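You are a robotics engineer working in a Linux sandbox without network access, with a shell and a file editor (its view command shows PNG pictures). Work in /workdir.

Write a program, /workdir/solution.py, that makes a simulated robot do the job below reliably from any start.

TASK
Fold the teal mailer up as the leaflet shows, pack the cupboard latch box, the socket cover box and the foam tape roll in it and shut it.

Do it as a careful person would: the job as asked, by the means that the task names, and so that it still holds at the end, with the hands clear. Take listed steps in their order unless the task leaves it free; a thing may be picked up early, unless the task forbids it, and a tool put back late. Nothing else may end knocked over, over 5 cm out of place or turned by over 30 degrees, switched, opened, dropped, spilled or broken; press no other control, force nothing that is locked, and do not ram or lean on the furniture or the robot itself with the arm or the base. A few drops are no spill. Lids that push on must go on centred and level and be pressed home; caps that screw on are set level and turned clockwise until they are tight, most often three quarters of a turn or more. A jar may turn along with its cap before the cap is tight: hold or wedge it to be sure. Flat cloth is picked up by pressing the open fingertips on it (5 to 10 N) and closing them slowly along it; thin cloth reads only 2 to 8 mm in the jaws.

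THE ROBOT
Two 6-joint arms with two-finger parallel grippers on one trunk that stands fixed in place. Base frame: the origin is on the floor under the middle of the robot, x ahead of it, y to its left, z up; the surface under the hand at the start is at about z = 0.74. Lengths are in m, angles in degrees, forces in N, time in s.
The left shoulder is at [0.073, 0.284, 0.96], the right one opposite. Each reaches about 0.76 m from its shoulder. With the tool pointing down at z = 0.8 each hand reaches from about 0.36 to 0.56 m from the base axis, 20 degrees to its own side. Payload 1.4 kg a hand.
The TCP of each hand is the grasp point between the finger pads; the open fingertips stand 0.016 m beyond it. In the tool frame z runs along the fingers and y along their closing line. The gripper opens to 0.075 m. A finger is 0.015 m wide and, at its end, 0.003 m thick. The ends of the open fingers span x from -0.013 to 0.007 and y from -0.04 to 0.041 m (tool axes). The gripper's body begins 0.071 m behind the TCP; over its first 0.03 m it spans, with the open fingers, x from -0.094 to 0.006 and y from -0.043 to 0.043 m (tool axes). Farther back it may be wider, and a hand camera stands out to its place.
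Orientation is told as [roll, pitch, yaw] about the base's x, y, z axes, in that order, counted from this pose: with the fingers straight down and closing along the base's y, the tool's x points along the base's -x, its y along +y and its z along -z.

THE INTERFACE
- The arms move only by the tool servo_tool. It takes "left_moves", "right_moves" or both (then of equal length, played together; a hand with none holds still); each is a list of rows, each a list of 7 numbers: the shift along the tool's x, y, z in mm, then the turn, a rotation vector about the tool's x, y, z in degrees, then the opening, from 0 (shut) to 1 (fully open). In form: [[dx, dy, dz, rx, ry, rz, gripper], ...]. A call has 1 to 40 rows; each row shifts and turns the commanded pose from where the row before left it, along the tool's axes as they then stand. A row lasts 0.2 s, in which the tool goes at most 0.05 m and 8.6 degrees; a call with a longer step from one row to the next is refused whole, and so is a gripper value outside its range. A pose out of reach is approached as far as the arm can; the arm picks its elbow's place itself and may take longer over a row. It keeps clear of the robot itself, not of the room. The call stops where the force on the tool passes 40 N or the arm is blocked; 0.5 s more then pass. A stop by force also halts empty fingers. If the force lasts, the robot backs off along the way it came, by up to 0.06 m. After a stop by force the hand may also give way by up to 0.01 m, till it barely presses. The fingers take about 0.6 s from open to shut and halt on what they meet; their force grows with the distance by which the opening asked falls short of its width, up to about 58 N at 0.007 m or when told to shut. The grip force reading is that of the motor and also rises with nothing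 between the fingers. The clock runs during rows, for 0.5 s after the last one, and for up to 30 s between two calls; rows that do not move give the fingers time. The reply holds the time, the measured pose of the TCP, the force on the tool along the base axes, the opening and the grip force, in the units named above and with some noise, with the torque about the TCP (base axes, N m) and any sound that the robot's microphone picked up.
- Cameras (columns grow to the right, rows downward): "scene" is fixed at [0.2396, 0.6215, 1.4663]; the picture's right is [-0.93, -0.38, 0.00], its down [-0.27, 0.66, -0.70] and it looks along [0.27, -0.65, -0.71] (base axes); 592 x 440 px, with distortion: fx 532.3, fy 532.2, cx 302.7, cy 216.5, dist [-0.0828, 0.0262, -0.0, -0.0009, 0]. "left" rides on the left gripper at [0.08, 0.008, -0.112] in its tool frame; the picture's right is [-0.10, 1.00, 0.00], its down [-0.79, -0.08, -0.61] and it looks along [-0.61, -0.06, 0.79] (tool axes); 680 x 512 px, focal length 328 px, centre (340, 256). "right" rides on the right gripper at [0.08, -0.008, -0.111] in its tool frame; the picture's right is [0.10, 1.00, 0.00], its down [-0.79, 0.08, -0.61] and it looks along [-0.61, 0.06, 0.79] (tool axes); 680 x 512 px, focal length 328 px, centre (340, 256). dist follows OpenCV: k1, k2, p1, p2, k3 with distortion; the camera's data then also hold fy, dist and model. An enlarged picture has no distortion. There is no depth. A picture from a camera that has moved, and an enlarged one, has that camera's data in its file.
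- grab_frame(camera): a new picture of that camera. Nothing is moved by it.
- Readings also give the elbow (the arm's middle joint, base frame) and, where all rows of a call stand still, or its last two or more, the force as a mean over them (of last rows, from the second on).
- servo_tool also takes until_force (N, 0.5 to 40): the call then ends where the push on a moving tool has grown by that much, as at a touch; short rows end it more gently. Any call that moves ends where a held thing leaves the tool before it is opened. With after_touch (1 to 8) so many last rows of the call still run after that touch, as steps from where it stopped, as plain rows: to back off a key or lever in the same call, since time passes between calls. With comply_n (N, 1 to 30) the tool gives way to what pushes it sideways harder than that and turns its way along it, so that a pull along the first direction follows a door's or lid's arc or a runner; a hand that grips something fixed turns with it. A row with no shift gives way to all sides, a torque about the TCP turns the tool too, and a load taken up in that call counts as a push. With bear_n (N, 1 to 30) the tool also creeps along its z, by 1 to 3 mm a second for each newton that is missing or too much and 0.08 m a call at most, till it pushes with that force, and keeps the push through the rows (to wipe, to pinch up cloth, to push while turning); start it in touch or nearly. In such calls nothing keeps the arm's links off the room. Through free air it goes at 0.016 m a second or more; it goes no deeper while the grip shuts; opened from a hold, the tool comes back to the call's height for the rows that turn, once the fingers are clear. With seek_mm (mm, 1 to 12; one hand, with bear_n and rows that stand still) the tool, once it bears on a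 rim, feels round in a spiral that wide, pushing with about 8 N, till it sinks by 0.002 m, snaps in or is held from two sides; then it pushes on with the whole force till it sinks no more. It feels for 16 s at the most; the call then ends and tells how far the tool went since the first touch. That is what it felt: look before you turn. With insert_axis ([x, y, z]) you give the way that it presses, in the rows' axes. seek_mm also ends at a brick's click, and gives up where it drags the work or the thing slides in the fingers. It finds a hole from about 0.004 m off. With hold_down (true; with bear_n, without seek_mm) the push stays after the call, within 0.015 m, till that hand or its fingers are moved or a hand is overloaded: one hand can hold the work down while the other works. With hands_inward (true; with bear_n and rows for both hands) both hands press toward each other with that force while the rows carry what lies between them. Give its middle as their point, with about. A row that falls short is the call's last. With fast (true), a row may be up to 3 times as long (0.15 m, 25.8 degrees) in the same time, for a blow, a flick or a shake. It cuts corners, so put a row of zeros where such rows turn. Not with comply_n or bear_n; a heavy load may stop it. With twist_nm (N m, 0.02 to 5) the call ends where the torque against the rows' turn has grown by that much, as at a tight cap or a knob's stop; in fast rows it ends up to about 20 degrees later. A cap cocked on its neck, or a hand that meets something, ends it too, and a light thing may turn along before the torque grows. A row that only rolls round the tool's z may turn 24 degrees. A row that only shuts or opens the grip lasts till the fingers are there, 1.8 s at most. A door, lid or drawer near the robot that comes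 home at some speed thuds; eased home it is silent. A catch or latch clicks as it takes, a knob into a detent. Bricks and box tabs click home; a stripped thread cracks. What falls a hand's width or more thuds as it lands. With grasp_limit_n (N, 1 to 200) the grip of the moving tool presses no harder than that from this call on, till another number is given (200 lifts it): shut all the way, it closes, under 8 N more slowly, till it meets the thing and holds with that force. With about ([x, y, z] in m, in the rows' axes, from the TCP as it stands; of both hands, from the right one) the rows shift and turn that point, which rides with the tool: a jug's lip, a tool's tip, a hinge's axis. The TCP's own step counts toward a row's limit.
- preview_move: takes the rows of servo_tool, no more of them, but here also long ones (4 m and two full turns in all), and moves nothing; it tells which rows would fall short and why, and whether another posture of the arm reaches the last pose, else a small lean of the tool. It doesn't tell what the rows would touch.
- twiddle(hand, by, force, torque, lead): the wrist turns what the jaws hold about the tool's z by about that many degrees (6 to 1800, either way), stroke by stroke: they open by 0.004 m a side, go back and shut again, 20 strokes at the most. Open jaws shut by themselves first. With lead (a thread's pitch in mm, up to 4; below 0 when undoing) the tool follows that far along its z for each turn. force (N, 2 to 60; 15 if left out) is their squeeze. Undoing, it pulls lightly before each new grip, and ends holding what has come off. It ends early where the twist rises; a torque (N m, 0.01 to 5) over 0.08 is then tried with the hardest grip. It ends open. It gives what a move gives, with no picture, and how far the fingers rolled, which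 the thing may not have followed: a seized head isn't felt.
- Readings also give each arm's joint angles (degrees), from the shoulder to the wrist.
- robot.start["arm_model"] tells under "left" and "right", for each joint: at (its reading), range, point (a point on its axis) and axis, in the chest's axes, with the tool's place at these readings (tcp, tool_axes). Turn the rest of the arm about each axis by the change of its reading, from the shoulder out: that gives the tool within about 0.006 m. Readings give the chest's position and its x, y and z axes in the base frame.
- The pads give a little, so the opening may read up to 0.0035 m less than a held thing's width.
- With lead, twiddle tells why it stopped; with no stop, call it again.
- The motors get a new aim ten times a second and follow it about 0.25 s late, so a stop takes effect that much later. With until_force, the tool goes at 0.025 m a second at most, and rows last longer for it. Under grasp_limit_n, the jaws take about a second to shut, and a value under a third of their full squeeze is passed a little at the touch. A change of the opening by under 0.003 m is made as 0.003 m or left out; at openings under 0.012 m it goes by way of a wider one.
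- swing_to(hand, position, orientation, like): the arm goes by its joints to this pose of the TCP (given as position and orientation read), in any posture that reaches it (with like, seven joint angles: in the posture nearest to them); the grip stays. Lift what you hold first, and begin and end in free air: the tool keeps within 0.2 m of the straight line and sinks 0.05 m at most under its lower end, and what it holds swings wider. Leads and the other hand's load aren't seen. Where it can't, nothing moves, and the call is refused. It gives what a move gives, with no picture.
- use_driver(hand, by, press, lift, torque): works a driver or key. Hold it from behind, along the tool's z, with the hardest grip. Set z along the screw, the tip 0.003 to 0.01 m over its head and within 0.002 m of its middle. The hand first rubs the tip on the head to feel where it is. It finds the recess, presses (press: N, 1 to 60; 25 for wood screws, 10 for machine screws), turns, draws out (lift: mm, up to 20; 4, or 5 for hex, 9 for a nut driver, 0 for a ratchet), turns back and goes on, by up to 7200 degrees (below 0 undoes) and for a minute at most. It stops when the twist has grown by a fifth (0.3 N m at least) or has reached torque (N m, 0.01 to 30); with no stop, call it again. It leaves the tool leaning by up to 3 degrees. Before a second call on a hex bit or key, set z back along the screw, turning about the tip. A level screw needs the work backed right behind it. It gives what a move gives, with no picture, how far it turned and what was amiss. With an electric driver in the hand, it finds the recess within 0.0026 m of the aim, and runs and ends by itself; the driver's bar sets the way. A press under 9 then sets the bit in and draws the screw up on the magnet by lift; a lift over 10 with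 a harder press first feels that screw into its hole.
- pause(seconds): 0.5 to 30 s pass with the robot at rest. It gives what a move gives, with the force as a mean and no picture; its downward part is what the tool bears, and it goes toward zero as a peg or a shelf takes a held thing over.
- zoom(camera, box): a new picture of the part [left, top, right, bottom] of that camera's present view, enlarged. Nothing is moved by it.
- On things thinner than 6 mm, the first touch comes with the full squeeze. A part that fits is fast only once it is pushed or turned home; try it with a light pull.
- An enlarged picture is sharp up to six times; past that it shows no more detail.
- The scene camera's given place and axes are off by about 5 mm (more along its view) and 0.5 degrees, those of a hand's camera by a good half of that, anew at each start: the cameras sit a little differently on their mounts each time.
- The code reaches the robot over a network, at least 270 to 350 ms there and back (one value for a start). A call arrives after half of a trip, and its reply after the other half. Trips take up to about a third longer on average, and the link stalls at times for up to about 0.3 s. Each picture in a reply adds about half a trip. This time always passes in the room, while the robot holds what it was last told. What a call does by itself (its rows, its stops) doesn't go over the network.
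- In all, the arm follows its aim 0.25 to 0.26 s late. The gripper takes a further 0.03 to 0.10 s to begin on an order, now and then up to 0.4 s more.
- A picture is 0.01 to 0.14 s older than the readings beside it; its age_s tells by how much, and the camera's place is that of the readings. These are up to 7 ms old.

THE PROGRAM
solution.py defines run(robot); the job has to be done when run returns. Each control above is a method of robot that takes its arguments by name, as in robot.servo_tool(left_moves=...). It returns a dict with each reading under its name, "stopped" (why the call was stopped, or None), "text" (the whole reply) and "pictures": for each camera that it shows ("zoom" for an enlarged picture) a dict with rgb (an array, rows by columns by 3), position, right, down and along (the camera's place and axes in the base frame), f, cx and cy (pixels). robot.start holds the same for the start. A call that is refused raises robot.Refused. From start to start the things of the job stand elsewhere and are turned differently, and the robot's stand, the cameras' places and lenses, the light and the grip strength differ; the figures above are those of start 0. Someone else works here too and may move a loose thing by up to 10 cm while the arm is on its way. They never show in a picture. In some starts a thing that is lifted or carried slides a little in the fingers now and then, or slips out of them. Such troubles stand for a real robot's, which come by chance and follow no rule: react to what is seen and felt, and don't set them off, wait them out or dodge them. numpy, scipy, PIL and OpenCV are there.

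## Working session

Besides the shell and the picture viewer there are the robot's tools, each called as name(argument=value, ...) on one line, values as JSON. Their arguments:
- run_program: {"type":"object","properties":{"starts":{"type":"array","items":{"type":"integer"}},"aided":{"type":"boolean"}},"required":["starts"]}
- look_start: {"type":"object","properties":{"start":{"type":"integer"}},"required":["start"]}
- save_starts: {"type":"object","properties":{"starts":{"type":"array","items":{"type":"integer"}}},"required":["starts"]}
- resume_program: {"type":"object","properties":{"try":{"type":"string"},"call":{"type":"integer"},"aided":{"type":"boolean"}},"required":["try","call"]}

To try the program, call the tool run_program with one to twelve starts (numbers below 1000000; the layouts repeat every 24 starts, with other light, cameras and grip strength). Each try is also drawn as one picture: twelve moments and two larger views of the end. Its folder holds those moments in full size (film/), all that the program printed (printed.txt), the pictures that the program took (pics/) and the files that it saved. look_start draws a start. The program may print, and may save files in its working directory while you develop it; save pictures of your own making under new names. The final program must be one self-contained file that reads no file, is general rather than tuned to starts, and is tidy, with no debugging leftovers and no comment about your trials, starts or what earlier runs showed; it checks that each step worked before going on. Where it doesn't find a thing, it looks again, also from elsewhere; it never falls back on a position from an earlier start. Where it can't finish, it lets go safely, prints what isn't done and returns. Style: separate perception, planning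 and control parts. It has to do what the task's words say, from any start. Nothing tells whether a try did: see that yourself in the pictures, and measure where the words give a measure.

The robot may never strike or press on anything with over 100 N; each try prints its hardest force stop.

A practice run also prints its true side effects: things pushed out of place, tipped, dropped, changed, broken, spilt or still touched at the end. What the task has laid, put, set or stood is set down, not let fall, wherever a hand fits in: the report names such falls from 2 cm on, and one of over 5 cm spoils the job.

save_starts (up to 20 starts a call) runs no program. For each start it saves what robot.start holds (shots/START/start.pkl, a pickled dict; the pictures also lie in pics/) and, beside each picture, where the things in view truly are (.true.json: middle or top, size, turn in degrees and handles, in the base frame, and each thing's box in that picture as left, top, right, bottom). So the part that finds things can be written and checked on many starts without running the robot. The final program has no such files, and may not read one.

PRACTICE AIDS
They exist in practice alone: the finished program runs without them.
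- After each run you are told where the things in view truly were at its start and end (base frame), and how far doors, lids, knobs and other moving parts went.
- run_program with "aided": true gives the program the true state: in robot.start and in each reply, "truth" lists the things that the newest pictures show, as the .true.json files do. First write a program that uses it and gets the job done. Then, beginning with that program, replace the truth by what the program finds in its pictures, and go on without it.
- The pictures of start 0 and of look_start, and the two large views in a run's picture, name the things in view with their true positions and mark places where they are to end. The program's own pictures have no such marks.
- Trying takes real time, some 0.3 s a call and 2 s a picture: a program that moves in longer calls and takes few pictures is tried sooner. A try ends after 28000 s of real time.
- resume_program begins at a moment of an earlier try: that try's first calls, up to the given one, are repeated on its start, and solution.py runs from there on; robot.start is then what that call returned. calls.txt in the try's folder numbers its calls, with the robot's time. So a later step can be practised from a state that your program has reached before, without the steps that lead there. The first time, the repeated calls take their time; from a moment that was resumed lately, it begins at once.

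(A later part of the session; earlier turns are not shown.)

```bash
cd /workdir && cat src/geo.py src/model.py src/ctl.py
```

```text
import copy
from itertools import product, takewhile
from typing import NamedTuple

import cv2
import numpy as np
from scipy.ndimage import gaussian_filter, map_coordinates
from scipy.optimize import least_squares
from scipy.spatial import cKDTree
from scipy.spatial.transform import Rotation

# ======================================================================= geometry
# Lengths are in mm and angles in degrees; poses are 4x4 matrices.

HANDS = ("left", "right")
TABLE_Z = 740.0
FINGERS_DOWN = np.diag([-1.0, 1.0, -1.0])


class Trouble(Exception):
    """A step cannot go on as it was planned."""


def other(hand):
    return "left" if hand == "right" else "right"


def unit(v):
    v = np.asarray(v, float)
    return v / np.linalg.norm(v)


def wrap(angle):
    return (angle + 180.0) % 360.0 - 180.0


def cos_sin(angle):
    return np.cos(np.radians(angle)), np.sin(np.radians(angle))


def turn(axis, angle):
    """Rotation matrix about an axis, given as a vector or as "x", "y" or "z"."""
    axis = np.eye(3)["xyz".index(axis)] if isinstance(axis, str) else unit(axis)
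    return cv2.Rodrigues(axis * np.radians(angle))[0]


def pose(rotation=None, position=(0, 0, 0)):
    out = np.eye(4)
    if rotation is not None:
        out[:3, :3] = rotation
    out[:3, 3] = position
    return out


def about(point, axis, angle):
    """Rigid motion that turns about the line through a point."""
    rotation = turn(axis, angle)
    return pose(rotation, np.asarray(point, float) - rotation @ point)


def inverse(frame):
    return pose(frame[:3, :3].T, -frame[:3, :3].T @ frame[:3, 3])


def apply(frame, points):
    return np.asarray(points, float) @ frame[:3, :3].T + frame[:3, 3]


def shifted(frame, shift):
    return pose(frame[:3, :3], frame[:3, 3] + shift)


def rotation_vector(rotation):
    return np.degrees(Rotation.from_matrix(rotation).as_rotvec())


def twist(six):
    """Pose from a shift and a rotation vector."""
    return pose(cv2.Rodrigues(np.radians(np.array(six[3:6], float)))[0], six[:3])


def on_table(x, y, yaw):
    return pose(turn("z", yaw), (x, y, TABLE_Z))


def heading(frame):
    return np.degrees(np.arctan2(frame[1, 0], frame[0, 0]))


def between(a, b, share):
    step = rotation_vector(a[:3, :3].T @ b[:3, :3]) * share
    return pose(a[:3, :3] @ twist([0, 0, 0, *step])[:3, :3], a[:3, 3] + share * (b[:3, 3] - a[:3, 3]))


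def gap(a, b):
    """Distance and angle between two poses."""
    return np.linalg.norm(b[:3, 3] - a[:3, 3]), np.linalg.norm(rotation_vector(a[:3, :3].T @ b[:3, :3]))


def orthonormal(columns):
    u, _, v = np.linalg.svd(np.array(columns, float).T)
    return u @ v


def generators(points, axes):
    """Generators of the turns about lines, each given by a point and a unit axis."""
    out = np.zeros((len(points), 4, 4))
    out[:, :3, :3] = np.cross(np.eye(3), axes[:, None])
    out[:, :3, 3] = np.cross(points, axes)
    return out


def turned(lines, angles):
    """The motions that turn about those lines by these angles."""
    angles = np.radians(angles)[:, None, None]
    return np.eye(4) + np.sin(angles) * lines + (1 - np.cos(angles)) * (lines @ lines)


def rotated(frames, vectors):
    """Each vector turned by its own frame."""
    return np.einsum("nij,nj->ni", frames[:, :3, :3], vectors)


class Kinematics:
    """One arm's six turning joints, from the model that the robot gives."""

    USED = [0, 1, 3, 4, 5, 6]

    def __init__(self, start, hand):
        model = start["arm_model"][hand]
        chest = pose(orthonormal(start["chest axes"]), 1000 * np.array(start["chest position"]))
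        self.zero = np.array(model["at"])[self.USED]
        self.limits = np.array(model["range"])[self.USED]
        self.points = apply(chest, 1000 * np.array(model["point"])[self.USED])
        self.axes = np.array([chest[:3, :3] @ unit(a) for a in np.array(model["axis"])[self.USED]])
        self.tool = chest @ pose(orthonormal(model["tool_axes"]), 1000 * np.array(model["tcp"]))
        self.generators = generators(self.points, self.axes)

    def move_base(self, shift):
        self.points, self.tool = self.points + shift, shifted(self.tool, shift)
        self.generators = generators(self.points, self.axes)

    def chain(self, angles):
        """The tool's pose, and a point and the axis of each joint."""
        frames = turned(self.generators, angles - self.zero)
        for index in range(1, 6):
            frames[index] = frames[index - 1] @ frames[index]
        return frames[5] @ self.tool, rotated(frames, self.points) + frames[:, :3, 3], rotated(frames, self.axes)

    def forward(self, angles):
        return self.chain(angles)[0]

    def solve(self, goal, guess):
        """Joint angles for a tool pose, and by how many mm they miss it."""
        angles, weight = np.array(guess, float), np.array([1, 1, 1, 200, 200, 200.0])
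        for _ in range(40):
            tool, points, axes = self.chain(angles)
            error = np.r_[goal[:3, 3] - tool[:3, 3], cv2.Rodrigues(goal[:3, :3] @ tool[:3, :3].T)[0].ravel()] * weight
            if np.linalg.norm(error) < 0.05:
                break
            jacobian = np.vstack([np.cross(axes, tool[:3, 3] - points).T, axes.T]) * weight[:, None]
            step = np.degrees(np.linalg.solve(jacobian.T @ jacobian + 10 * np.eye(6), jacobian.T @ error))
            angles = np.clip(angles + step * min(1, 25 / np.abs(step).max()), *self.limits.T)
        return angles, np.linalg.norm(error)


# ======================================================================= the mailer
# Its frame: origin on the table under the middle of the base, X toward the lid, Y to the left.

CARD = 3.0
HALF_X = 54.0       # hinges of the front and back walls
HALF_Y = 93.3       # hinges of the outer side walls
WALL = 73.0         # height of the walls
LID = 104.6
LID_END = 298.0     # free edge of the tuck flap on the flat blank
STRIP_END = 244.0   # free edge of an inner wall on the flat blank
SIDES = {"left": 1, "right": -1}


def mirrored(half):
    return half + [(x, -y) for x, y in half[::-1]]


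def cut_panels():
    """name: (parent, a point on the hinge, direction away from it, outline) on the flat blank."""
    notch = [(-126.5 + 11 * np.sin(a), 11 * np.cos(a)) for a in np.radians([60, 30, 0])]
    panels = {
        "base": (None, (0, 0), (1, 0), mirrored([(-54, 90.3), (-53, 93.3), (53, 93.3), (54, 90.3)])),
        "front": ("base", (-54, 0), (-1, 0), [(-115.5, 0)] + mirrored(notch + [(-126.5, 90.3), (-54, 90.3)])),
        "back": ("base", (54, 0), (1, 0), mirrored([(54, 90.3), (127, 90.3)])),
        "lid": ("back", (127, 0), (1, 0), mirrored([(127, 82.2), (231.6, 82.2)])),
        "flap": ("lid", (231.6, 0), (1, 0),
                 mirrored([(231.6, 77.5), (276, 77.5), (284.4, 75.8), (291.5, 71), (296.3, 64), (298, 55.5)])),
    }
    ear = [(57.3, 90), (57.3, 136.8), (61.3, 140.8), (109.3, 140.8), (123.3, 116.5), (124.7, 90)]
    wing = [(129.3, 82.2), (132.7, 97), (140.7, 113.8), (155, 129.5), (174, 145.8), (202.7, 145.8), (224.7, 82.2)]
    for side, sign in SIDES.items():
        for name, parent, hinge, outline in (
            ("front ear", "front", 90, [(-x, y) for x, y in ear]),
            ("back ear", "back", 90, ear),
            ("outer", "base", 93.3, [(-54, 93.3), (-55.5, 97), (-55.5, 166.3), (55.5, 166.3), (55.5, 97), (54, 93.3)]),
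            ("top", f"{side} outer", 166.3, [(-51.3, 166.3), (-51.3, 173.2), (51.3, 173.2), (51.3, 166.3)]),
            ("inner", f"{side} top", 173.2, [(-51.3, 173.2), (-48.3, 243.8), (48.3, 243.8), (51.3, 173.2)]),
            ("wing", "lid", 82.2, wing),
        ):
            panels[f"{side} {name}"] = (parent, (0, sign * hinge), (0, sign), [(x, sign * y) for x, y in outline])
    return panels


PANELS = cut_panels()
PANEL = {name: index for index, name in enumerate(PANELS)}
PARENTS = [PANEL.get(panel[0]) for panel in PANELS.values()]
HINGE_POINTS = np.array([(*panel[1], CARD / 2) for panel in PANELS.values()])
HINGE_AXES = np.array([(panel[2][1], -panel[2][0], 0.0) for panel in PANELS.values()])
BOUNDS = np.array([[(*np.min(panel[3], 0), 0), (*np.max(panel[3], 0), CARD)] for panel in PANELS.values()])


def carrying_hinges():
    """For each panel, the panels whose hinges carry it."""
    carried = np.eye(len(PANELS), dtype=bool)
    for index, parent in enumerate(PARENTS[1:], 1):
        carried[index] |= carried[parent]
    return carried


def panel_chart():
    """Picture of the flat blank at 1 mm a pixel, holding each panel's index and -1 beside it."""
    chart = np.full((900, 900), -1, np.int16)
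    for index, panel in enumerate(PANELS.values()):
        cv2.fillPoly(chart, [np.int32(np.round(8 * (np.array(panel[3]) + 450)))], index, shift=3)
    return chart


HINGES = generators(HINGE_POINTS, HINGE_AXES)
CARRIED_BY = carrying_hinges()
CHART = panel_chart()


def chart_at(chart, x, y):
    return chart[np.clip(y + 450.5, 0, 899).astype(int), np.clip(x + 450.5, 0, 899).astype(int)]


class Mailer:
    """Where the mailer stands ("x", "y", "yaw") and how far each panel is folded up from its parent."""

    KEYS = {key: index for index, key in enumerate(["x", "y", "yaw", *list(PANELS)[1:]])}

    def __init__(self, values):
        self.values = np.pad(np.array(values, float), (0, len(self.KEYS) - len(values)))
        self.place = on_table(*self.values[:3])
        self.local = turned(HINGES, np.r_[0, self.values[3:]])
        for index, parent in enumerate(PARENTS[1:], 1):
            self.local[index] = self.local[parent] @ self.local[index]
        self.frames = self.place @ self.local

    def __getitem__(self, key):
        return self.values[self.KEYS[key]]

    def but(self, changes):
        values = self.values.copy()
        for key, value in changes.items():
            values[self.KEYS[key]] = value
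        return Mailer(values)

    def at(self, place):
        return self.but({"x": place[0, 3], "y": place[1, 3], "yaw": heading(place)})

    def in_panels(self, points):
        """Points of the base frame as seen from each panel, in the coordinates of the flat blank."""
        return (points - self.frames[:, None, :3, 3]) @ self.frames[:, :3, :3]

    def distance(self, points):
        local = self.in_panels(points)
        outside = np.maximum(np.maximum(BOUNDS[:, :1] - local, local - BOUNDS[:, 1:]), 0)
        return np.sqrt((outside ** 2).sum(-1).min())


# ======================================================================= the robot's body

OPEN = 75.0         # full opening of a gripper
TIP = 16.0          # the fingertips stand this far beyond the TCP


def lattice(*ranges):
    return np.stack(np.meshgrid(*(np.linspace(*spread) for spread in ranges), indexing="ij"), -1).reshape(-1, len(ranges))


FINGER = np.array([(x, y, TIP - depth) for depth in (0, 6, 14, 24, 36, 48, 61, 74, 87)
                   for x in np.linspace(6, -7 - depth, 2 + depth // 16) for y in (0, min(28, 3 + 0.38 * depth))])
GRIPPER = [lattice((-94, 6, 6), (-45, 45, 6), (-71, -101, 2)), lattice((-76, -12, 4), (-32, 32, 4), (-115, -190, 4))]
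HAND_CAMERA = [lattice((65, 100, 2), (-24, 24, 3), (-100, -140, 3)), lattice((0, 60, 4), (-12, 12, 2), (-118, -130, 2))]
AROUND_LINK = 36 * np.array([unit(corner) for corner in lattice((-1, 1, 3), (-1, 1, 3), (-1, 1, 3)) if np.abs(corner).sum() % 2])
SEEN_BY_OWN_CAMERA = (0, 1, 2, 6, 7)  # of the hand's and the links' parts


def hand_parts(tool, width):
    """Convex parts of a hand as clouds of points: two each for the fingers, the gripper and the camera."""
    fingers = [(FINGER + (0, width / 2, 0)) * (1, sign, 1) for sign in (1, -1)]
    return [apply(tool, part) for part in fingers + GRIPPER + HAND_CAMERA]


def link_parts(joints):
    """The same for the upper arm, the forearm and the wrist, from points on the joints' axes."""
    return [(np.linspace(joints[a], joints[b], count)[:, None] + AROUND_LINK).reshape(-1, 3)
            for a, b, count in ((1, 2, 4), (2, 3, 6), (3, 4, 3), (4, 5, 2))]


# ======================================================================= the things to pack


class Item:
    """A thing to pack: its size, with the long side along its own x, and where it was last seen."""

    def __init__(self, name, colour, size, hole=0.0):
        self.name, self.colour, self.size, self.round = name, colour, np.array(size, float), hole > 0
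        angles = np.radians(np.arange(0, 361, 15))
        unit_rim = np.c_[np.cos(angles), np.sin(angles)] if self.round else np.array([(1, 1), (-1, 1), (-1, -1), (1, -1)])
        rim = unit_rim * self.size[:2] / 2
        self.top = np.vstack([rim, unit_rim * hole / 2]) if self.round else rim
        self.hull = np.vstack([np.c_[rim, np.full(len(rim), z)] for z in (0, self.size[2])])
        self.place = None

    def distance(self, points):
        local = apply(inverse(self.place), points) - (0, 0, self.size[2] / 2)
        return np.linalg.norm(np.maximum(0, np.abs(local) - self.size / 2), axis=1).min()


def packing_list():
    return [Item("cupboard latch box", "orange", (105, 48, 18)), Item("socket cover box", "blue", (85, 52, 17)),
            Item("foam tape roll", "red", (52, 52, 16), hole=32)]


# ======================================================================= control

STIFFNESS = np.array([80, 80, 80, 10, 10, 10.0])  # of the joints, N m per radian


class Arm:
    """What is known of one arm. 'Read' poses are the motors', the others are corrected."""

    def __init__(self, start, hand):
        self.hand = hand
        self.kinematics = Kinematics(start, hand)
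        self.offsets, self.shift = np.zeros(6), np.zeros(3)
        self.opening, self.load = OPEN, np.zeros((0, 3))
        self.update(start)
        self.resync()
        self.camera = inverse(self.read) @ camera_frame(start["pictures"][hand])

    def update(self, reply):
        rotation = Rotation.from_euler("xyz", reply[f"{self.hand}_orientation"], degrees=True).as_matrix()
        self.angles = np.array(reply[f"{self.hand}_joint angles"])[Kinematics.USED]
        self.width = 1000 * reply[f"{self.hand}_width"]
        self.note(pose(rotation @ FINGERS_DOWN, 1000 * np.array(reply[f"{self.hand}_position"])))

    def note(self, read):
        self.read = shifted(read, self.shift)
        self.angles = self.kinematics.solve(self.read, self.angles)[0]

    def base_shift(self, offsets, shift):
        """The arm's shift in all: the robot reads its tool's place nearly right in front of the shoulder."""
        forward, ahead = self.kinematics.forward, np.array([0, 20, 90, 70, 90, 0.0])
        return shift + forward(ahead)[:3, 3] - forward(ahead + offsets)[:3, 3]

    def camera_model(self):
        """The camera's present pose as it depends on the arm's errors."""
        angles = self.angles
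        return lambda offsets, shift: shifted(self.kinematics.forward(angles + offsets), self.base_shift(offsets, shift)) @ self.camera

    def correct(self, offsets, shift):
        self.offsets, self.shift = offsets, self.base_shift(offsets, shift)
        self.kinematics.move_base(self.shift)
        self.read, self.command = shifted(self.read, self.shift), shifted(self.command, self.shift)
        self.aim = self.kinematics.forward(self.posture + offsets)

    def resync(self):
        """Take the place where the arm has got to as its command."""
        self.command, self.aim, self.posture, self.push = self.read, self.tool, self.angles, np.zeros(3)

    @property
    def tool(self):
        return self.kinematics.forward(self.angles + self.offsets)

    @property
    def lag(self):
        """How far the fingertips are short of their aim."""
        return apply(self.aim, (0, 0, TIP)) - apply(self.tool, (0, 0, TIP))

    def parts(self):
        tool, joints, _ = self.kinematics.chain(self.angles + self.offsets)
        return hand_parts(tool, self.width) + link_parts(joints)

    def levers(self, angles):
        """Motion of the fingertips in m for a radian of each joint."""
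        tool, points, axes = self.kinematics.chain(angles)
        return np.cross(axes, apply(tool, (0, 0, TIP)) - points) / 1000

    def give(self, direction):
        """How many mm the fingertips yield to a newton along a direction."""
        return 1000 * ((self.levers(self.angles + self.offsets) @ direction) ** 2 / STIFFNESS).sum()

    def row_to(self, goal, push, opening):
        """The servo row that takes the tool to a corrected pose, with its tips pushing with a force."""
        angles, miss = self.kinematics.solve(goal, self.posture + self.offsets)
        if miss > 12:
            raise Trouble(f"a pose is out of the {self.hand} arm's reach")
        self.posture, self.aim, self.push, self.opening = angles - self.offsets, goal, push, opening
        command = self.kinematics.forward(self.posture + np.degrees(self.levers(angles) @ push / STIFFNESS))
        step, self.command = inverse(self.command) @ command, command
        return [*map(float, step[:3, 3]), *map(float, rotation_vector(step[:3, :3])), float(np.clip(opening / OPEN, 0, 1))]

    def rows_to(self, point, count):
        tool, push, opening = self.aim, self.push, self.opening
        wider = 0 if point.opening is None else point.opening - opening
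        return [self.row_to(between(tool, point.tool, share), push + share * (point.push - push), opening + share * wider)
                for share in np.linspace(0, 1, count + 1)[1:]]

    def rows_needed(self, point, step):
        distance, angle = gap(self.aim, point.tool)
        return int(np.ceil(max(1, distance / step, angle / 7 + np.linalg.norm(point.push - self.push) / 3)))


class Rig:
    """Both arms, moved along paths of corrected poses, and the cameras."""

    def __init__(self, robot, room):
        self.robot, self.room = robot, room
        self.arms = {hand: Arm(robot.start, hand) for hand in HANDS}
        self.mounts = {camera: np.eye(4) for camera in (*HANDS, "scene")}
        self.scene = {key: value for key, value in robot.start["pictures"]["scene"].items() if key != "rgb"}
        self.clicks = 0

    def __getitem__(self, hand):
        return self.arms[hand]

    def take(self, reply):
        for arm in self.arms.values():
            arm.update(reply)
        self.clicks += sum(line.count("click") for line in reply["text"].splitlines() if "heard" in line)
        return reply

    def send(self, rows, **options):
        for first in range(0, len(next(iter(rows.values()))), 40):
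            moves = {f"{hand}_moves": part[first:first + 40] for hand, part in rows.items()}
            stopped = self.take(self.robot.servo_tool(**moves, **options))["stopped"]
            if stopped:
                for hand in rows:
                    self[hand].resync()
                raise Trouble(f"a move was stopped: {stopped}")

    def move(self, paths, step=35.0, rest=0, **options):
        """Play paths together (hand: poses or waypoints), at most step mm a row, and then so many still rows."""
        paths = {hand: [point if isinstance(point, Waypoint) else Waypoint(point) for point in path] for hand, path in paths.items()}
        drafts, rows = {hand: copy.copy(self[hand]) for hand in paths}, {hand: [] for hand in paths}
        for index in range(max(map(len, paths.values()))):
            points = {hand: path[min(index, len(path) - 1)] for hand, path in paths.items()}
            count = max(drafts[hand].rows_needed(point, step) for hand, point in points.items())
            for hand, point in points.items():
                rows[hand] += drafts[hand].rows_to(point, count)
        for hand, draft in drafts.items():
            vars(self[hand]).update(vars(draft))
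        self.send({hand: part + [[0.0] * 6 + part[-1][6:]] * rest for hand, part in rows.items()}, **options)

    def grip(self, hand, opening, limit=200):
        self[hand].opening = opening
        self.send({hand: [[0.0] * 6 + [float(opening / OPEN)]]}, grasp_limit_n=limit)
        return self[hand].width

    def wait(self, seconds):
        self.take(self.robot.pause(seconds=seconds))

    def obstacle(self, hand):
        """The other arm, as something to measure distances from."""
        return cKDTree(np.vstack(self[other(hand)].parts()))

    def swing(self, hand, angles, opening=None):
        """Go to a posture through free air."""
        arm = self[hand]
        arm.opening = arm.opening if opening is None else opening
        self.move({hand: list(map(arm.kinematics.forward, plan_route(arm, angles, self.room, self.obstacle(hand))))}, step=45)

    def travel(self, hand, tool, opening=None):
        angles = posture_for(self[hand], tool, slack=0.5)
        if angles is None:
            raise Trouble(f"a pose is out of the {hand} arm's reach")
        self.swing(hand, angles, opening)

    def rest(self, *hands):
        for hand in hands or HANDS:
            if gap(self[hand].aim, standby(hand))[0] > 5:
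                self.travel(hand, standby(hand))

    def view(self, camera, around=None):
        """A new view; the scene camera's is enlarged if a point and a radius around it are given."""
        if around:
            local = apply(inverse(camera_frame(self.scene)), around[0])
            middle = local[:2] / local[2] * self.scene["f"] + (self.scene["cx"], self.scene["cy"])
            half = np.array([1, 0.75]) * around[1] / local[2] * self.scene["f"]
            limit = 2 * np.array([self.scene["cx"], self.scene["cy"]]) - 24
            box = [*np.clip(middle - half, 0, limit - half), *np.clip(middle + half, half, limit)]
            picture = self.robot.zoom(camera=camera, box=[int(edge) for edge in box])["pictures"]["zoom"]
        else:
            picture = self.robot.grab_frame(camera=camera)["pictures"][camera]
        frame, doubt = camera_frame(picture), (1.5, 0.1)
        if camera in HANDS:
            arm = self[camera]
            arm.note(frame @ inverse(arm.camera))
            frame, doubt = arm.tool @ arm.camera, np.array([1.0, 0.25]) * (1 + np.linalg.norm(arm.push) / 6)
        parts = [part for hand, arm in self.arms.items() for index, part in enumerate(arm.parts())
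                 if hand != camera or index in SEEN_BY_OWN_CAMERA]
        return View(picture, frame @ self.mounts[camera], doubt, parts)
```

```bash
cd /workdir && cat src/moves.py dev/wrap.py dev/build.py dev/load.py dev/m.py
```

```text
# ======================================================================= planning: the folding moves
# Paths are in the mailer's frame and written for the left hand.

FRONT, SIDE, BACK = 90.0, 0.0, -90.0  # yaws at which the hand's closing line points outward
FLAT = Mailer([0, 0, 0])


def moved_by(point, shift):
    return Waypoint(shifted(point.tool, shift), opening=point.opening)


def on_panel(mailer, name, point):
    """A point of the flat blank as it is carried by its panel, and the normal of the panel's inner face."""
    frame = mailer.local[PANEL[name]]
    return apply(frame, point), frame[:3, 2]


class Stroke:
    """The outer fingertip at work in an upright plane through the mailer, pointing inward by tilt."""

    def __init__(self, yaw, aside, tilt, opening=0.0):
        self.plane, self.aside, self.rotation, self.opening = turn("z", yaw), aside, lean(0, -tilt), opening

    def at(self, out, height, inward=0.0, down=0.0):
        tool = pose(self.plane) @ fingertip((self.aside, out, height), self.rotation, self.opening / 2)
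        return Waypoint(tool, self.plane @ (0, -inward, -down), self.opening)

    def arc(self, hinge, radius, angle, onward=0.0, squeeze=0.0, down=0.0):
        """On a panel that is folded up by angle, pushing it onward and toward its hinge."""
        cos, sin = cos_sin(angle)
        return self.at(hinge + radius * cos, radius * sin, squeeze * cos + onward * sin, squeeze * sin - onward * cos + down)


def base_hold(spot, rotation, force):
    over, on = fingertip((*spot, 15), rotation), fingertip((*spot, 2), rotation)
    return [Waypoint(backed(over, 105), opening=0), Waypoint(over), Waypoint(on), Waypoint(on, (0, 0, -force))]


def top_hold():
    over, near, on = (fingertip((-15, 87.5, z), turn("z", 10) @ lean(0, -55)) for z in (95, 82, 76))
    return [Waypoint(shifted(over, (0, 62, 25)), opening=0), Waypoint(over), Waypoint(near), Waypoint(on), Waypoint(on, (0, -3, -20))]


HOLDS = {"from the lid's side": base_hold((12, 25), lean(-90, -15, -28), 24),
         "from the front": base_hold((-18, -15), lean(90, 10, 20), 20),
         "inside": base_hold((7, 38), turn("x", -8) @ lean(0, 0, 31), 26),
         "on the side wall": top_hold()}


def lift_front(aside):
    """The front wall's edge rides up on a finger pad that is pressed against it: way in, lift, way out."""
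    pad, under = Stroke(FRONT, aside, 14, 40), Stroke(FRONT, aside, 35, 40)
    return ([pad.at(138, 60), pad.at(138, 10)],
            [pad.at(137, 0, 0, 5), pad.at(126, 0, 0, 5), pad.at(124, 0, 8, 5), pad.at(121, 0, 16, 5), pad.at(121, 0, 16)]
            + [pad.arc(HALF_X, 67, angle, min(5, 0.27 * angle) + 1.5, 16) for angle in (10, 18, 26, 36)],
            [pad.at(113, 36), pad.at(140, 30), under.at(142, 15)])


def hook_front():
    under = Stroke(FRONT, -30, 35, 40)
    return ([under.at(142, 15), under.at(140, 2), under.at(120, 2)]
            + [under.arc(HALF_X, 60, angle, min(3, 0.2 * angle)) for angle in (12, 30, 45, 60)]
            + [under.arc(HALF_X, 60, 40), under.at(135, 40)])


def fold_front():
    tip = Stroke(FRONT, -25, 48)
    return ([tip.at(140, 30), tip.at(135, 10)]
            + [tip.arc(HALF_X, 58, angle, min(3.5, 0.1 * angle)) for angle in np.linspace(10, 130, 9)],
            [tip.arc(HALF_X, 60, angle) for angle in (110, 90, 65)] + [tip.at(120, 70), tip.at(110, 130)])


def lift_edge(yaw, aside, hinge, edge, squeeze, top):
    """The same for a long run of panels; it ends with the shut fingers before the lifted edge."""
    pad, tip = Stroke(yaw, aside, 12, 40), Stroke(yaw, aside, 55)
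    radius = edge - hinge - 2.5
    cos, sin = cos_sin(top)
    return ([pad.at(edge + 12, 60), pad.at(edge + 12, 10)],
            [pad.at(edge + 11, 0, 0, 5), pad.at(edge, 0, 0, 5), pad.at(edge - 1, 0, squeeze + 2, 5), pad.at(edge - 1, 0, squeeze)]
            + [pad.arc(hinge, radius - 0.3 * angle, angle, 1.5, squeeze) for angle in np.linspace(5, top, 5)],
            [pad.at(hinge + radius * cos + 10, radius * sin - 12), pad.at(edge + 24, radius * sin - 20), tip.at(edge + 24, 30)])


def lift_lid(aside):
    return lift_edge(BACK, aside, HALF_X, LID_END, 7, 29)


def lift_strip(aside):
    return lift_edge(SIDE, aside, HALF_Y, STRIP_END, 6, 25)


def fold_back():
    tip, low = Stroke(BACK, -10, 55), Stroke(BACK, -10, 70)
    return ([tip.at(320, 30), tip.at(312, 7), tip.at(290, 7)]
            + [tip.arc(HALF_X, 226 - 0.15 * angle, angle, 1) for angle in (5, 15, 25, 35, 45, 55, 68)]
            + [tip.at(110, 160, 1.3), tip.at(88, 105, 2), tip.at(66, 60, 3.5)]
            + [tip.arc(HALF_X, 58, angle, 3.5) for angle in (92, 110)],
            [low.at(60, 55), low.at(105, 45)])


def overfold(yaw, top):
    """One wall is bent far inward while the other hand braces the wall opposite.

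    Each part is the path of this hand and of the other: way in, both walls inward, this one alone, way out.
    """
    this, that = Stroke(yaw, -10, 70), Stroke(-yaw, -10, 70)
    return [[[tip.at(105, 45)] for tip in (this, that)],
            [[tip.arc(HALF_X, 58, angle, min(3.5, 0.07 * (angle - 60))) for angle in (70, 85, 100, 115, 128)] for tip in (this, that)],
            [[this.arc(HALF_X, 58, 128, 2, down=3)] * 4 + [this.arc(HALF_X, 58, a, 2, down=5 + (a - 128) / 4) for a in (140, top)],
             [that.arc(HALF_X, radius, angle) for radius, angle in ((58, 110), (50, 90), (40, 70), (40, 45))]],
            [[this.arc(HALF_X, 58, 130, 1)] + [this.arc(HALF_X, 58, angle) for angle in (110, 90, 70)] + [this.at(105, 45)],
             [that.arc(HALF_X, 40, 45), that.arc(HALF_X, 50, 60)] + [that.arc(HALF_X, 58, 60)] * 2 + [that.at(105, 45)]]]


def wall_pinches(mailer):
    """Tool poses on the front wall, for either hand."""
    return [fingertip(on_panel(mailer, "front", (-96, -28 * sign, CARD / 2))[0], lean(90 * sign, 0, 90 - mailer["front"]))
            for sign in (1, -1)]


def fold_ear(mailer, wall, top):
    """Way in, fold, way out."""
    name, front = f"left {wall} ear", wall == "front"

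    def at(angle, force=0.0, off=0.0):
        point, normal = on_panel(mailer.but({name: angle}), name, (-74 if front else 74, 131, -4 - off))
        point[2] = np.interp(angle, (30, 90, 147), (19, 24, 20))
        yaw = np.interp(angle, (0, 90, 145), (10, 15, 22) if front else (3, 18, 35))
        return Waypoint(fingertip(point, turn("z", yaw) @ lean(0, -62)), force * normal, 0)

    start = at(0, off=25 if front else 14)
    return ([moved_by(start, (0, 55, 25)), start],
            [at(angle, min(2.7, 0.15 * angle)) for angle in np.linspace(0, top, 11)],
            [at(angle) for angle in (top - 20, top - 40, 85)] + [moved_by(at(70), (0, 30, 5)), moved_by(at(70), (0, 70, 25))])


def straighten(wall):
    """A nudge that stands the front or the back wall upright: way in, nudge, way out."""
    def at(x, y, z, push=0.0):
        return Waypoint(fingertip((x, y, z), turn("z", 15) @ lean(0, -62)), (push, 0, 0), 0)

    if wall == "front":
        return [at(-90, 135, 50), at(-90, 84, 42)], [at(-65, 84, 42, 1.5)], [at(-85, 84, 42), at(-85, 135, 50)]
    return [at(122, 175, 130), at(122, 125, 130)], [at(52, 125, 132, -0.5)], [at(80, 125, 130), at(80, 175, 130)]


def on_strip(outer, rolled, radius, height):
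    folds = {"left outer": outer, "left top": rolled / 2, "left inner": rolled / 2}
    return on_panel(FLAT.but(folds), "left inner", (0, 173.2 + radius, height))


def raise_strip():
    """From under the strip's edge until the outer wall stands; the jaws open on the way."""
    tip = Stroke(SIDE, 0, 55)
    path = [tip.at(STRIP_END + 24, 30), tip.at(STRIP_END + 14, 7)]
    for angle, tilt, opening in [(a, 55, 0) for a in (0, 8, 18, 29, 40, 50)] + [(60, 53, 20), (70, 50, 45), (80, 47, 65), (88, 45, 75)]:
        point, normal = on_strip(angle, 0, 45, -3)
        point[2] = max(point[2], 7)
        path.append(Waypoint(fingertip(point, turn("x", -tilt) @ lean(0, 0, angle / 6), -opening / 2), 1.2 * (angle > 0) * normal, opening))
    return path


def roll_strip():
    """The inner finger rolls the strip over and down while the outer one comes to lie on the outer wall."""
    path = []
    for rolled in (0, 20, 40, 55, *range(70, 181, 10)):
        tilt = np.interp(rolled, (0, 40, 90, 120, 150, 175), (45, 42, 32, 18, 8, 0))
        point, normal = on_strip(91, rolled, np.interp(rolled, (100, 150), (44, 50)), -1)
        outside = HALF_Y + CARD / 2 + np.interp(rolled, (70, 100, 130, 170, 180), (15, 5, 2, 0, -5))
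        opening = min(OPEN, (outside - point[1]) / cos_sin(tilt)[0])
        rotation = turn("x", -tilt) @ lean(0, 0, np.interp(rolled, (0, 90), (15, 33)))
        path.append(Waypoint(fingertip(point, rotation, -opening / 2), 3.3 * normal * (0, rolled < 100, 1), opening))
    return path


def packing_path(level):
    """A thing that is held squarely goes in from the side, clear of the lid, and down onto a level: way in, lowering."""
    def at(x, y, z):
        return Waypoint(fingertip((x, y, z + GRASP_HEIGHT), lean(-90, 0, 3)))

    return ([at(-25, 150, 105), at(-15, 0, 95), at(2, 0, 85)],
            [at(2, 0, level + 10), at(2, 0, level), at(2, 0, level)._replace(push=(0, 0, -2))])


def lid_frame(mailer, angle=None):
    """Takes points of the lid as it stands upright on the upright back wall to where they are."""
    mailer = mailer if angle is None else mailer.but({"lid": angle})
    return mailer.local[PANEL["lid"]] @ inverse(FLAT.but({"back": 90}).local[PANEL["lid"]])


FLAP_HINGE = np.array([HALF_X, 0, CARD / 2 + WALL + LID])


def lid_pinch(mailer):
    return lid_frame(mailer) @ fingertip((HALF_X, 62, 148), lean(90, -52))


def flap_pinch(mailer):
    return lid_frame(mailer) @ about(FLAP_HINGE, "y", -mailer["flap"]) @ fingertip(FLAP_HINGE + (0, 58, 42), lean(90, -55))


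def behind_flap(mailer, angle, off=0.0):
    """The shut fingers behind the tuck flap, with a push of 1 N."""
    frame, (cos, sin) = lid_frame(mailer), cos_sin(angle)
    off += CARD / 2 + 14 * np.tan(np.radians(max(0, 30 - angle)))
    point = apply(frame, FLAP_HINGE + (off * cos - 52 * sin, 25, 52 * cos + off * sin))
    return Waypoint(fingertip(point, lean(0, 0, 35), 0, np.interp(angle, (60, 130), (6, 3))), frame[:3, :3] @ (-cos, 0, -sin), 0)


def fold_wing(mailer, top):
    """One finger sweeps the wing round; the other then closes on the lid's back: way in, fold, way out."""
    frame = lid_frame(mailer)

    def at(angle, force=0.0, off=0.0):
        cos, sin = cos_sin(angle)
        off += CARD / 2 + 18 * np.tan(np.radians(max(0, 20 - angle)))
        x = HALF_X - 46 * sin + off * cos + np.interp(angle, (70, 110), (3, 0))
        opening = min(OPEN, HALF_X + 2 - x) if angle > 90 else OPEN
        tool = frame @ fingertip((x, 82.2 + 46 * cos + off * sin, 130), lean(90, -52), opening / 2, 4)
        return Waypoint(tool, frame[:3, :3] @ (-force * cos, -force * sin, 0), opening)

    return ([moved_by(at(0, off=15), (0, 50, 20)), at(0, off=15)],
            [at(angle, np.interp(angle, (0, 15, 100, 140), (0, 2.5, 2.5, 0))) for angle in (*range(0, 151, 15), 160, top)],
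            [at(angle) for angle in (145, 130, 110, 90, 75)] + [moved_by(at(75), (0, 60, 25))])


def astride_lid(mailer, lid, flap, force, opening=None):
    """One finger bends the flap inward with that force; the other lies on the lid's back unless the opening is given."""
    frame, (cos, sin) = lid_frame(mailer, lid), cos_sin(flap)
    pitch = np.interp(lid, (5, 35, 60), (3, 8, 26))
    rotation = lean(-90, -np.interp(lid, (5, 40), (22, 5)), pitch)
    point = apply(frame, FLAP_HINGE + (CARD / 2 * cos - 47 * sin, -10, 47 * cos + CARD / 2 * sin))
    push = frame[:3, :3] @ (-force * cos, 0, -force * sin)
    if opening is None:
        opening = (apply(frame, FLAP_HINGE + (CARD / 2, 0, 0)) - point) @ frame[:3, 0] / (rotation[:, 1] @ frame[:3, 0]) + 2
        push = push - frame[:3, 0] * np.interp(lid, (10, 30), (0.5, 1.5))
    return Waypoint(fingertip(point, rotation, -opening / 2 - np.interp(flap + lid - pitch, (80, 110), (3, 0)), 5), push, opening)


def on_lid(mailer, lid, radius):
    """The rear finger on the lid's back, with a push of 1 N."""
    frame = lid_frame(mailer, lid)
    rotation = lean(-90, -5, np.interp(lid, (62, 66, 76, 90), (26, 15, 2, -4)))
    return Waypoint(fingertip(apply(frame, (HALF_X + CARD / 2, -10, CARD / 2 + WALL + radius)), rotation, 32.5, 5), -frame[:3, 0], 65)


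# ---- dev wrapper
import pickle, base64, time, traceback, zlib, io
np.set_printoptions(linewidth=200, suppress=True, precision=1)
MOCK = globals().get('MOCK', False); FALLBACK = True; LOOKS = []; VIEWS = []; LINES = []
def say(*a, loud=False):
    line = f"{ROBOT.last['time']:.0f} " + ' '.join(map(str, a)); LINES.append(line)
    if loud or MOCK: print(line)
class Proxy:
    def __init__(self, robot, n=0): self._r = robot; self.n = n; self.start = robot.start; self.Refused = robot.Refused; self.last = robot.start; self.truth = {t['name']: t for t in robot.start.get('truth', [])}; self.fresh = {}
    def __getattr__(self, k):
        f = getattr(self._r, k)
        def g(**a):
            r = f(**a); self.n += 1; self.last = r if 'time' in r else self.last
            if k in ('grab_frame', 'zoom'):
                T = {t['name']: t for t in r.get('truth', [])}; self.truth.update(T); self.fresh.update(T)
            elif k == 'servo_tool':
                extra = [l for l in r.get('text', '').split('\n') if l and not l.startswith(('left', 'right', 'chest', 'time', 'stops so far'))]
                if extra: say('  ~', self.n, ' | '.join(extra)[:200])
            return r
        return g
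_vinit = View.__init__
def vinit(self, picture, frame, doubt, parts):
    _vinit(self, picture, frame, doubt, parts); self.id = len(VIEWS)
    VIEWS.append(dict(picture={k: v for k, v in picture.items() if k != 'rgb'}, frame=frame, doubt=doubt, robot_depth=np.float16(self.robot_depth), time=ROBOT.last['time'], n=ROBOT.n))
View.__init__ = vinit
NAMES = {'front wall': 'front', 'back wall': 'back', 'lid': 'lid', 'tuck flap': 'flap'}
def short(n): n = n.replace('teal mailer ', ''); return NAMES.get(n, n.replace(' wall top', ' top').replace(' wall', '').replace(' lid wing', ' wing'))
def abbr(n): return n if ' ' not in n else ''.join(w[0] for w in n.split()).upper()
def true_values(T):
    out = {short(n): t['now'] for n, t in T.items() if 'now' in t and n.startswith('teal')}; m = T.get('teal mailer')
    if m:
        yaw = m['yaw'] + 90; ax = [np.degrees(np.arctan2(t['axis'][1], t['axis'][0])) + d for n, d in (('left outer wall', 0), ('right outer wall', 180), ('front wall', -90), ('back wall', 90)) for t in [T.get('teal mailer ' + n)] if t]
        out.update(x=m['centre'][0] * 1000, y=m['centre'][1] * 1000, yaw=yaw + np.sum([wrap(a - yaw) for a in ax if abs(wrap(a - yaw)) < 2]) / (1 + len(ax)))
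    return out
def fmt(d): return ' '.join(f'{abbr(k)}={v:.0f}' for k, v in d.items())
_look = Bench.look; _Trouble = Trouble.__init__
def tinit(self, *a): _Trouble(self, *a); say('TROUBLE', ROBOT.n, *a, loud=True)
Trouble.__init__ = tinit
_more = Bench.more_views
def more(self, hand):
    for i, v in enumerate(_more(self, hand)):
        if i == 3 and FALLBACK and ROBOT.fresh: return
        yield v
Bench.more_views = more
def look(self, hand, least=2):
    if MOCK: self.spans = {}; return SNAP(self, hand)
    ROBOT.fresh = {}; rec = dict(step=STEP, first=len(VIEWS), guess=self.mailer.values, doubt=self.doubt(), spans=dict(self.spans), least=least, hand=hand); ok = True; t0 = time.process_time()
    try: _look(self, hand, least)
    except Trouble:
        ok = False
        if not (FALLBACK and ROBOT.fresh): raise
    finally:
        T = true_values(ROBOT.fresh); rec.update(last=len(VIEWS), estimate=self.mailer.values, ok=ok, truth=T, cpu=time.process_time() - t0); LOOKS.append(rec)
    err = {k: self.mailer[k] - v if k in 'xy' else wrap(self.mailer[k] - v) for k, v in T.items()}
    bad = {k: e for k, e in err.items() if abs(e) > {'x': 4, 'y': 4, 'yaw': 2}.get(k, 4)}
    say(f"look#{len(LOOKS)-1} n{ROBOT.n} {hand[0]}{rec['last']-rec['first']} {rec['cpu']:.1f}s", self.mailer.values[:3].round(), fmt({k: T.get(k, self.mailer[k]) for k in rec['spans']}), *(['ERR', fmt(bad)] if bad else []))
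    if FALLBACK and T and (not ok or any(abs(e) > {'x': 8, 'y': 8, 'yaw': 4}.get(k, 7) for k, e in err.items())):
        say('  fallback', loud=False); self.room.mailer = self.mailer.but({k: v for k, v in T.items() if not ok or k in bad}); self.spans = {}
Bench.look = look
_sight = Handler.sight
def sight(self, item, hand, radius=150.0):
    if MOCK: return True
    ROBOT.fresh = {}; ok = _sight(self, item, hand, radius); t = ROBOT.fresh.get(item.name)
    say('sight', f'v{len(VIEWS)-1}', item.name[:6], ok, item.place[:2, 3].round(), round(heading(item.place)), *(['err', (item.place[:2, 3] - np.array(t['centre'][:2]) * 1000).round(), 0 if item.round else round((heading(item.place) - t['yaw'] + 90) % 180 - 90), 'z', t['centre'][2]] if t else []))
    return ok
Handler.sight = sight
_grip = Rig.grip
def grip(self, hand, opening, limit=200):
    w = _grip(self, hand, opening, limit)
    if opening == 0 and not MOCK: say('  grip', hand, round(w, 1))
    return w
Rig.grip = grip
_move = Rig.move
def move(self, paths, *a, **k):
    _move(self, paths, *a, **k)
    for h in paths:
        lag = self[h].lag
        if np.linalg.norm(lag) > 9 and not MOCK and self.room.mailer:
            I = inverse(self.room.mailer.place); say('  lag', ROBOT.n, h[0], 'at', apply(I @ self[h].aim, (0, 0, TIP)).round(), 'short by', (I[:3, :3] @ lag).round())
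Rig.move = move
class Saver(pickle.Pickler):
    def persistent_id(self, o): return 'ROBOT' if isinstance(o, Proxy) else o.__name__ if isinstance(o, type) and o.__module__ == Job.__module__ and globals().get(o.__name__) is o else None
class Loader(pickle.Unpickler):
    def persistent_load(self, k): return globals()[k]
def checkpoint(job, name):
    if MOCK: return
    job.rig.wait(0.5); b = io.BytesIO(); Saver(b).dump(job)
    pickle.dump(dict(job=b.getvalue(), n=ROBOT.n, time=ROBOT.last['time'], lp=ROBOT.last['left_position'], next=name), open(f'ck_{name}.pkl', 'wb')); say('CK', name, ROBOT.n)
def begin(robot):
    global ROBOT
    if not CKPT: ROBOT = Proxy(robot); return Job(ROBOT), 0
    ck = min(pickle.loads(zlib.decompress(base64.b64decode(CKPT))), key=lambda c: abs(c['time'] - robot.start['time']) + 100 * np.abs(np.array(c['lp']) - robot.start['left_position']).sum())
    ROBOT = Proxy(robot, ck['n']); job = Loader(io.BytesIO(ck['job'])).load(); job.rig.take(robot.start)
    return job, ck['next']
def steps(robot, last=99, before=None):
    global STEP, JOB
    job, first = begin(robot); JOB = job
    if MOCK: first = PREPARE(job, first)
    try:
        for STEP, (what, step) in list(enumerate(job.steps()))[first:last + 1]:
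            say('==', STEP, what)
            if before: before(job, STEP)
            step(); checkpoint(job, STEP + 1)
            if STEP == 0 and 'teal mailer' in ROBOT.truth: T = true_values(ROBOT.truth); say('blank err', [round(float(wrap(job.rig.room.mailer[k] - T[k])), 1) for k in ('x', 'y', 'yaw')])
        say('DONE', loud=True)
    except Exception as e: say('FAILED in', STEP, '' if isinstance(e, Trouble) else traceback.format_exc()[-700:], loud=True)
    if not MOCK:
        open('log.txt', 'w').write('\n'.join(LINES) + '\n'); pickle.dump(dict(views=VIEWS, looks=LOOKS, truth=ROBOT.truth), open('log.pkl', 'wb'))
"""python3 dev/build.py exp.py [RUNPREFIX ckname]"""
import sys,glob,pickle,base64,py_compile,os,zlib
ck=''
if len(sys.argv)>3:
    cks=[]
    for f in sorted(glob.glob(f'runs/{sys.argv[2]}*/ck_{sys.argv[3]}.pkl')):
        c=pickle.load(open(f,'rb')); cks.append(c); print(f.split('/')[1],'call',c['n'])
    ck=base64.b64encode(zlib.compress(pickle.dumps(cks))).decode()
src=''.join(open(f'src/{n}.py').read() for n in ('geo','model','see','plan','moves','push','ctl','job') if os.path.exists(f'src/{n}.py'))
if sys.argv[1]!='final': src+=f'CKPT={ck!r}\n'+open('dev/wrap.py').read()+open('dev/'+sys.argv[1]).read()
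open('solution.py','w').write(src); py_compile.compile('solution.py',doraise=True)
import pickle,glob,sys,os,time
exec(''.join(open(f'/workdir/src/{n}.py').read() for n in ('geo','model','see','plan','moves','push','ctl') if os.path.exists(f'/workdir/src/{n}.py')))
np.set_printoptions(linewidth=200,suppress=True,precision=1)
def load(d):
    L=pickle.load(open(d+'/log.pkl','rb')); fs=sorted(glob.glob(d+'/pics/*.png'),key=lambda s:int(os.path.basename(s).split('_')[0])); fs=fs[-len(L['views']):]
    def view(i):
        r=L['views'][i]; v=View(dict(r['picture'],rgb=cv2.imread(fs[i])[...,::-1]),r['frame'],r['doubt'],[]); v.robot_depth=np.float32(r['robot_depth']); v.robot_depth[v.robot_depth>9e3]=1e4
        v.card[(v.robot_depth<1e4)&(v.card<0)]=0; v.name=os.path.basename(fs[i])[:-4]; return v
    return L,view
"""montage: python3 dev/m.py RUN cols scale name..."""
import sys,glob,os
from PIL import Image,ImageDraw
run=sys.argv[1]
run=sorted(glob.glob('runs/*'),key=lambda s:int(os.path.basename(s).split('_')[0]))[-1] if run=='-' else glob.glob(f'runs/{run}*')[0]
cols=int(sys.argv[2]); sc=float(sys.argv[3])
fs=[]
for n in sys.argv[4:]:
    if ':' in n:
        a,b=n.split(':'); al=sorted(glob.glob(f'{run}/pics/*.png'),key=lambda s:int(os.path.basename(s).split('_')[0])); fs+=al[int(a) if a else None:int(b) if b else None]
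    elif n.isdigit(): fs+=sorted(glob.glob(f'{run}/pics/{int(n):03d}_*.png'))
    else: fs+=sorted(glob.glob(f'{run}/{n}'))
ims=[Image.open(f).convert('RGB') for f in fs]
w=int(max(i.width for i in ims)*sc); h=int(max(i.height for i in ims)*sc)
out=Image.new('RGB',(w*cols,h*((len(ims)+cols-1)//cols)))
for k,(f,i) in enumerate(zip(fs,ims)):
    i=i.resize((int(i.width*sc),int(i.height*sc)),Image.LANCZOS).point(lambda v:int(255*(v/255)**0.75)); ImageDraw.Draw(i).text((3,3),os.path.basename(f)[:-4],fill='yellow'); out.paste(i,(w*(k%cols),h*(k//cols)))
out.save('dev/a.png'); print(run,len(fs))
```

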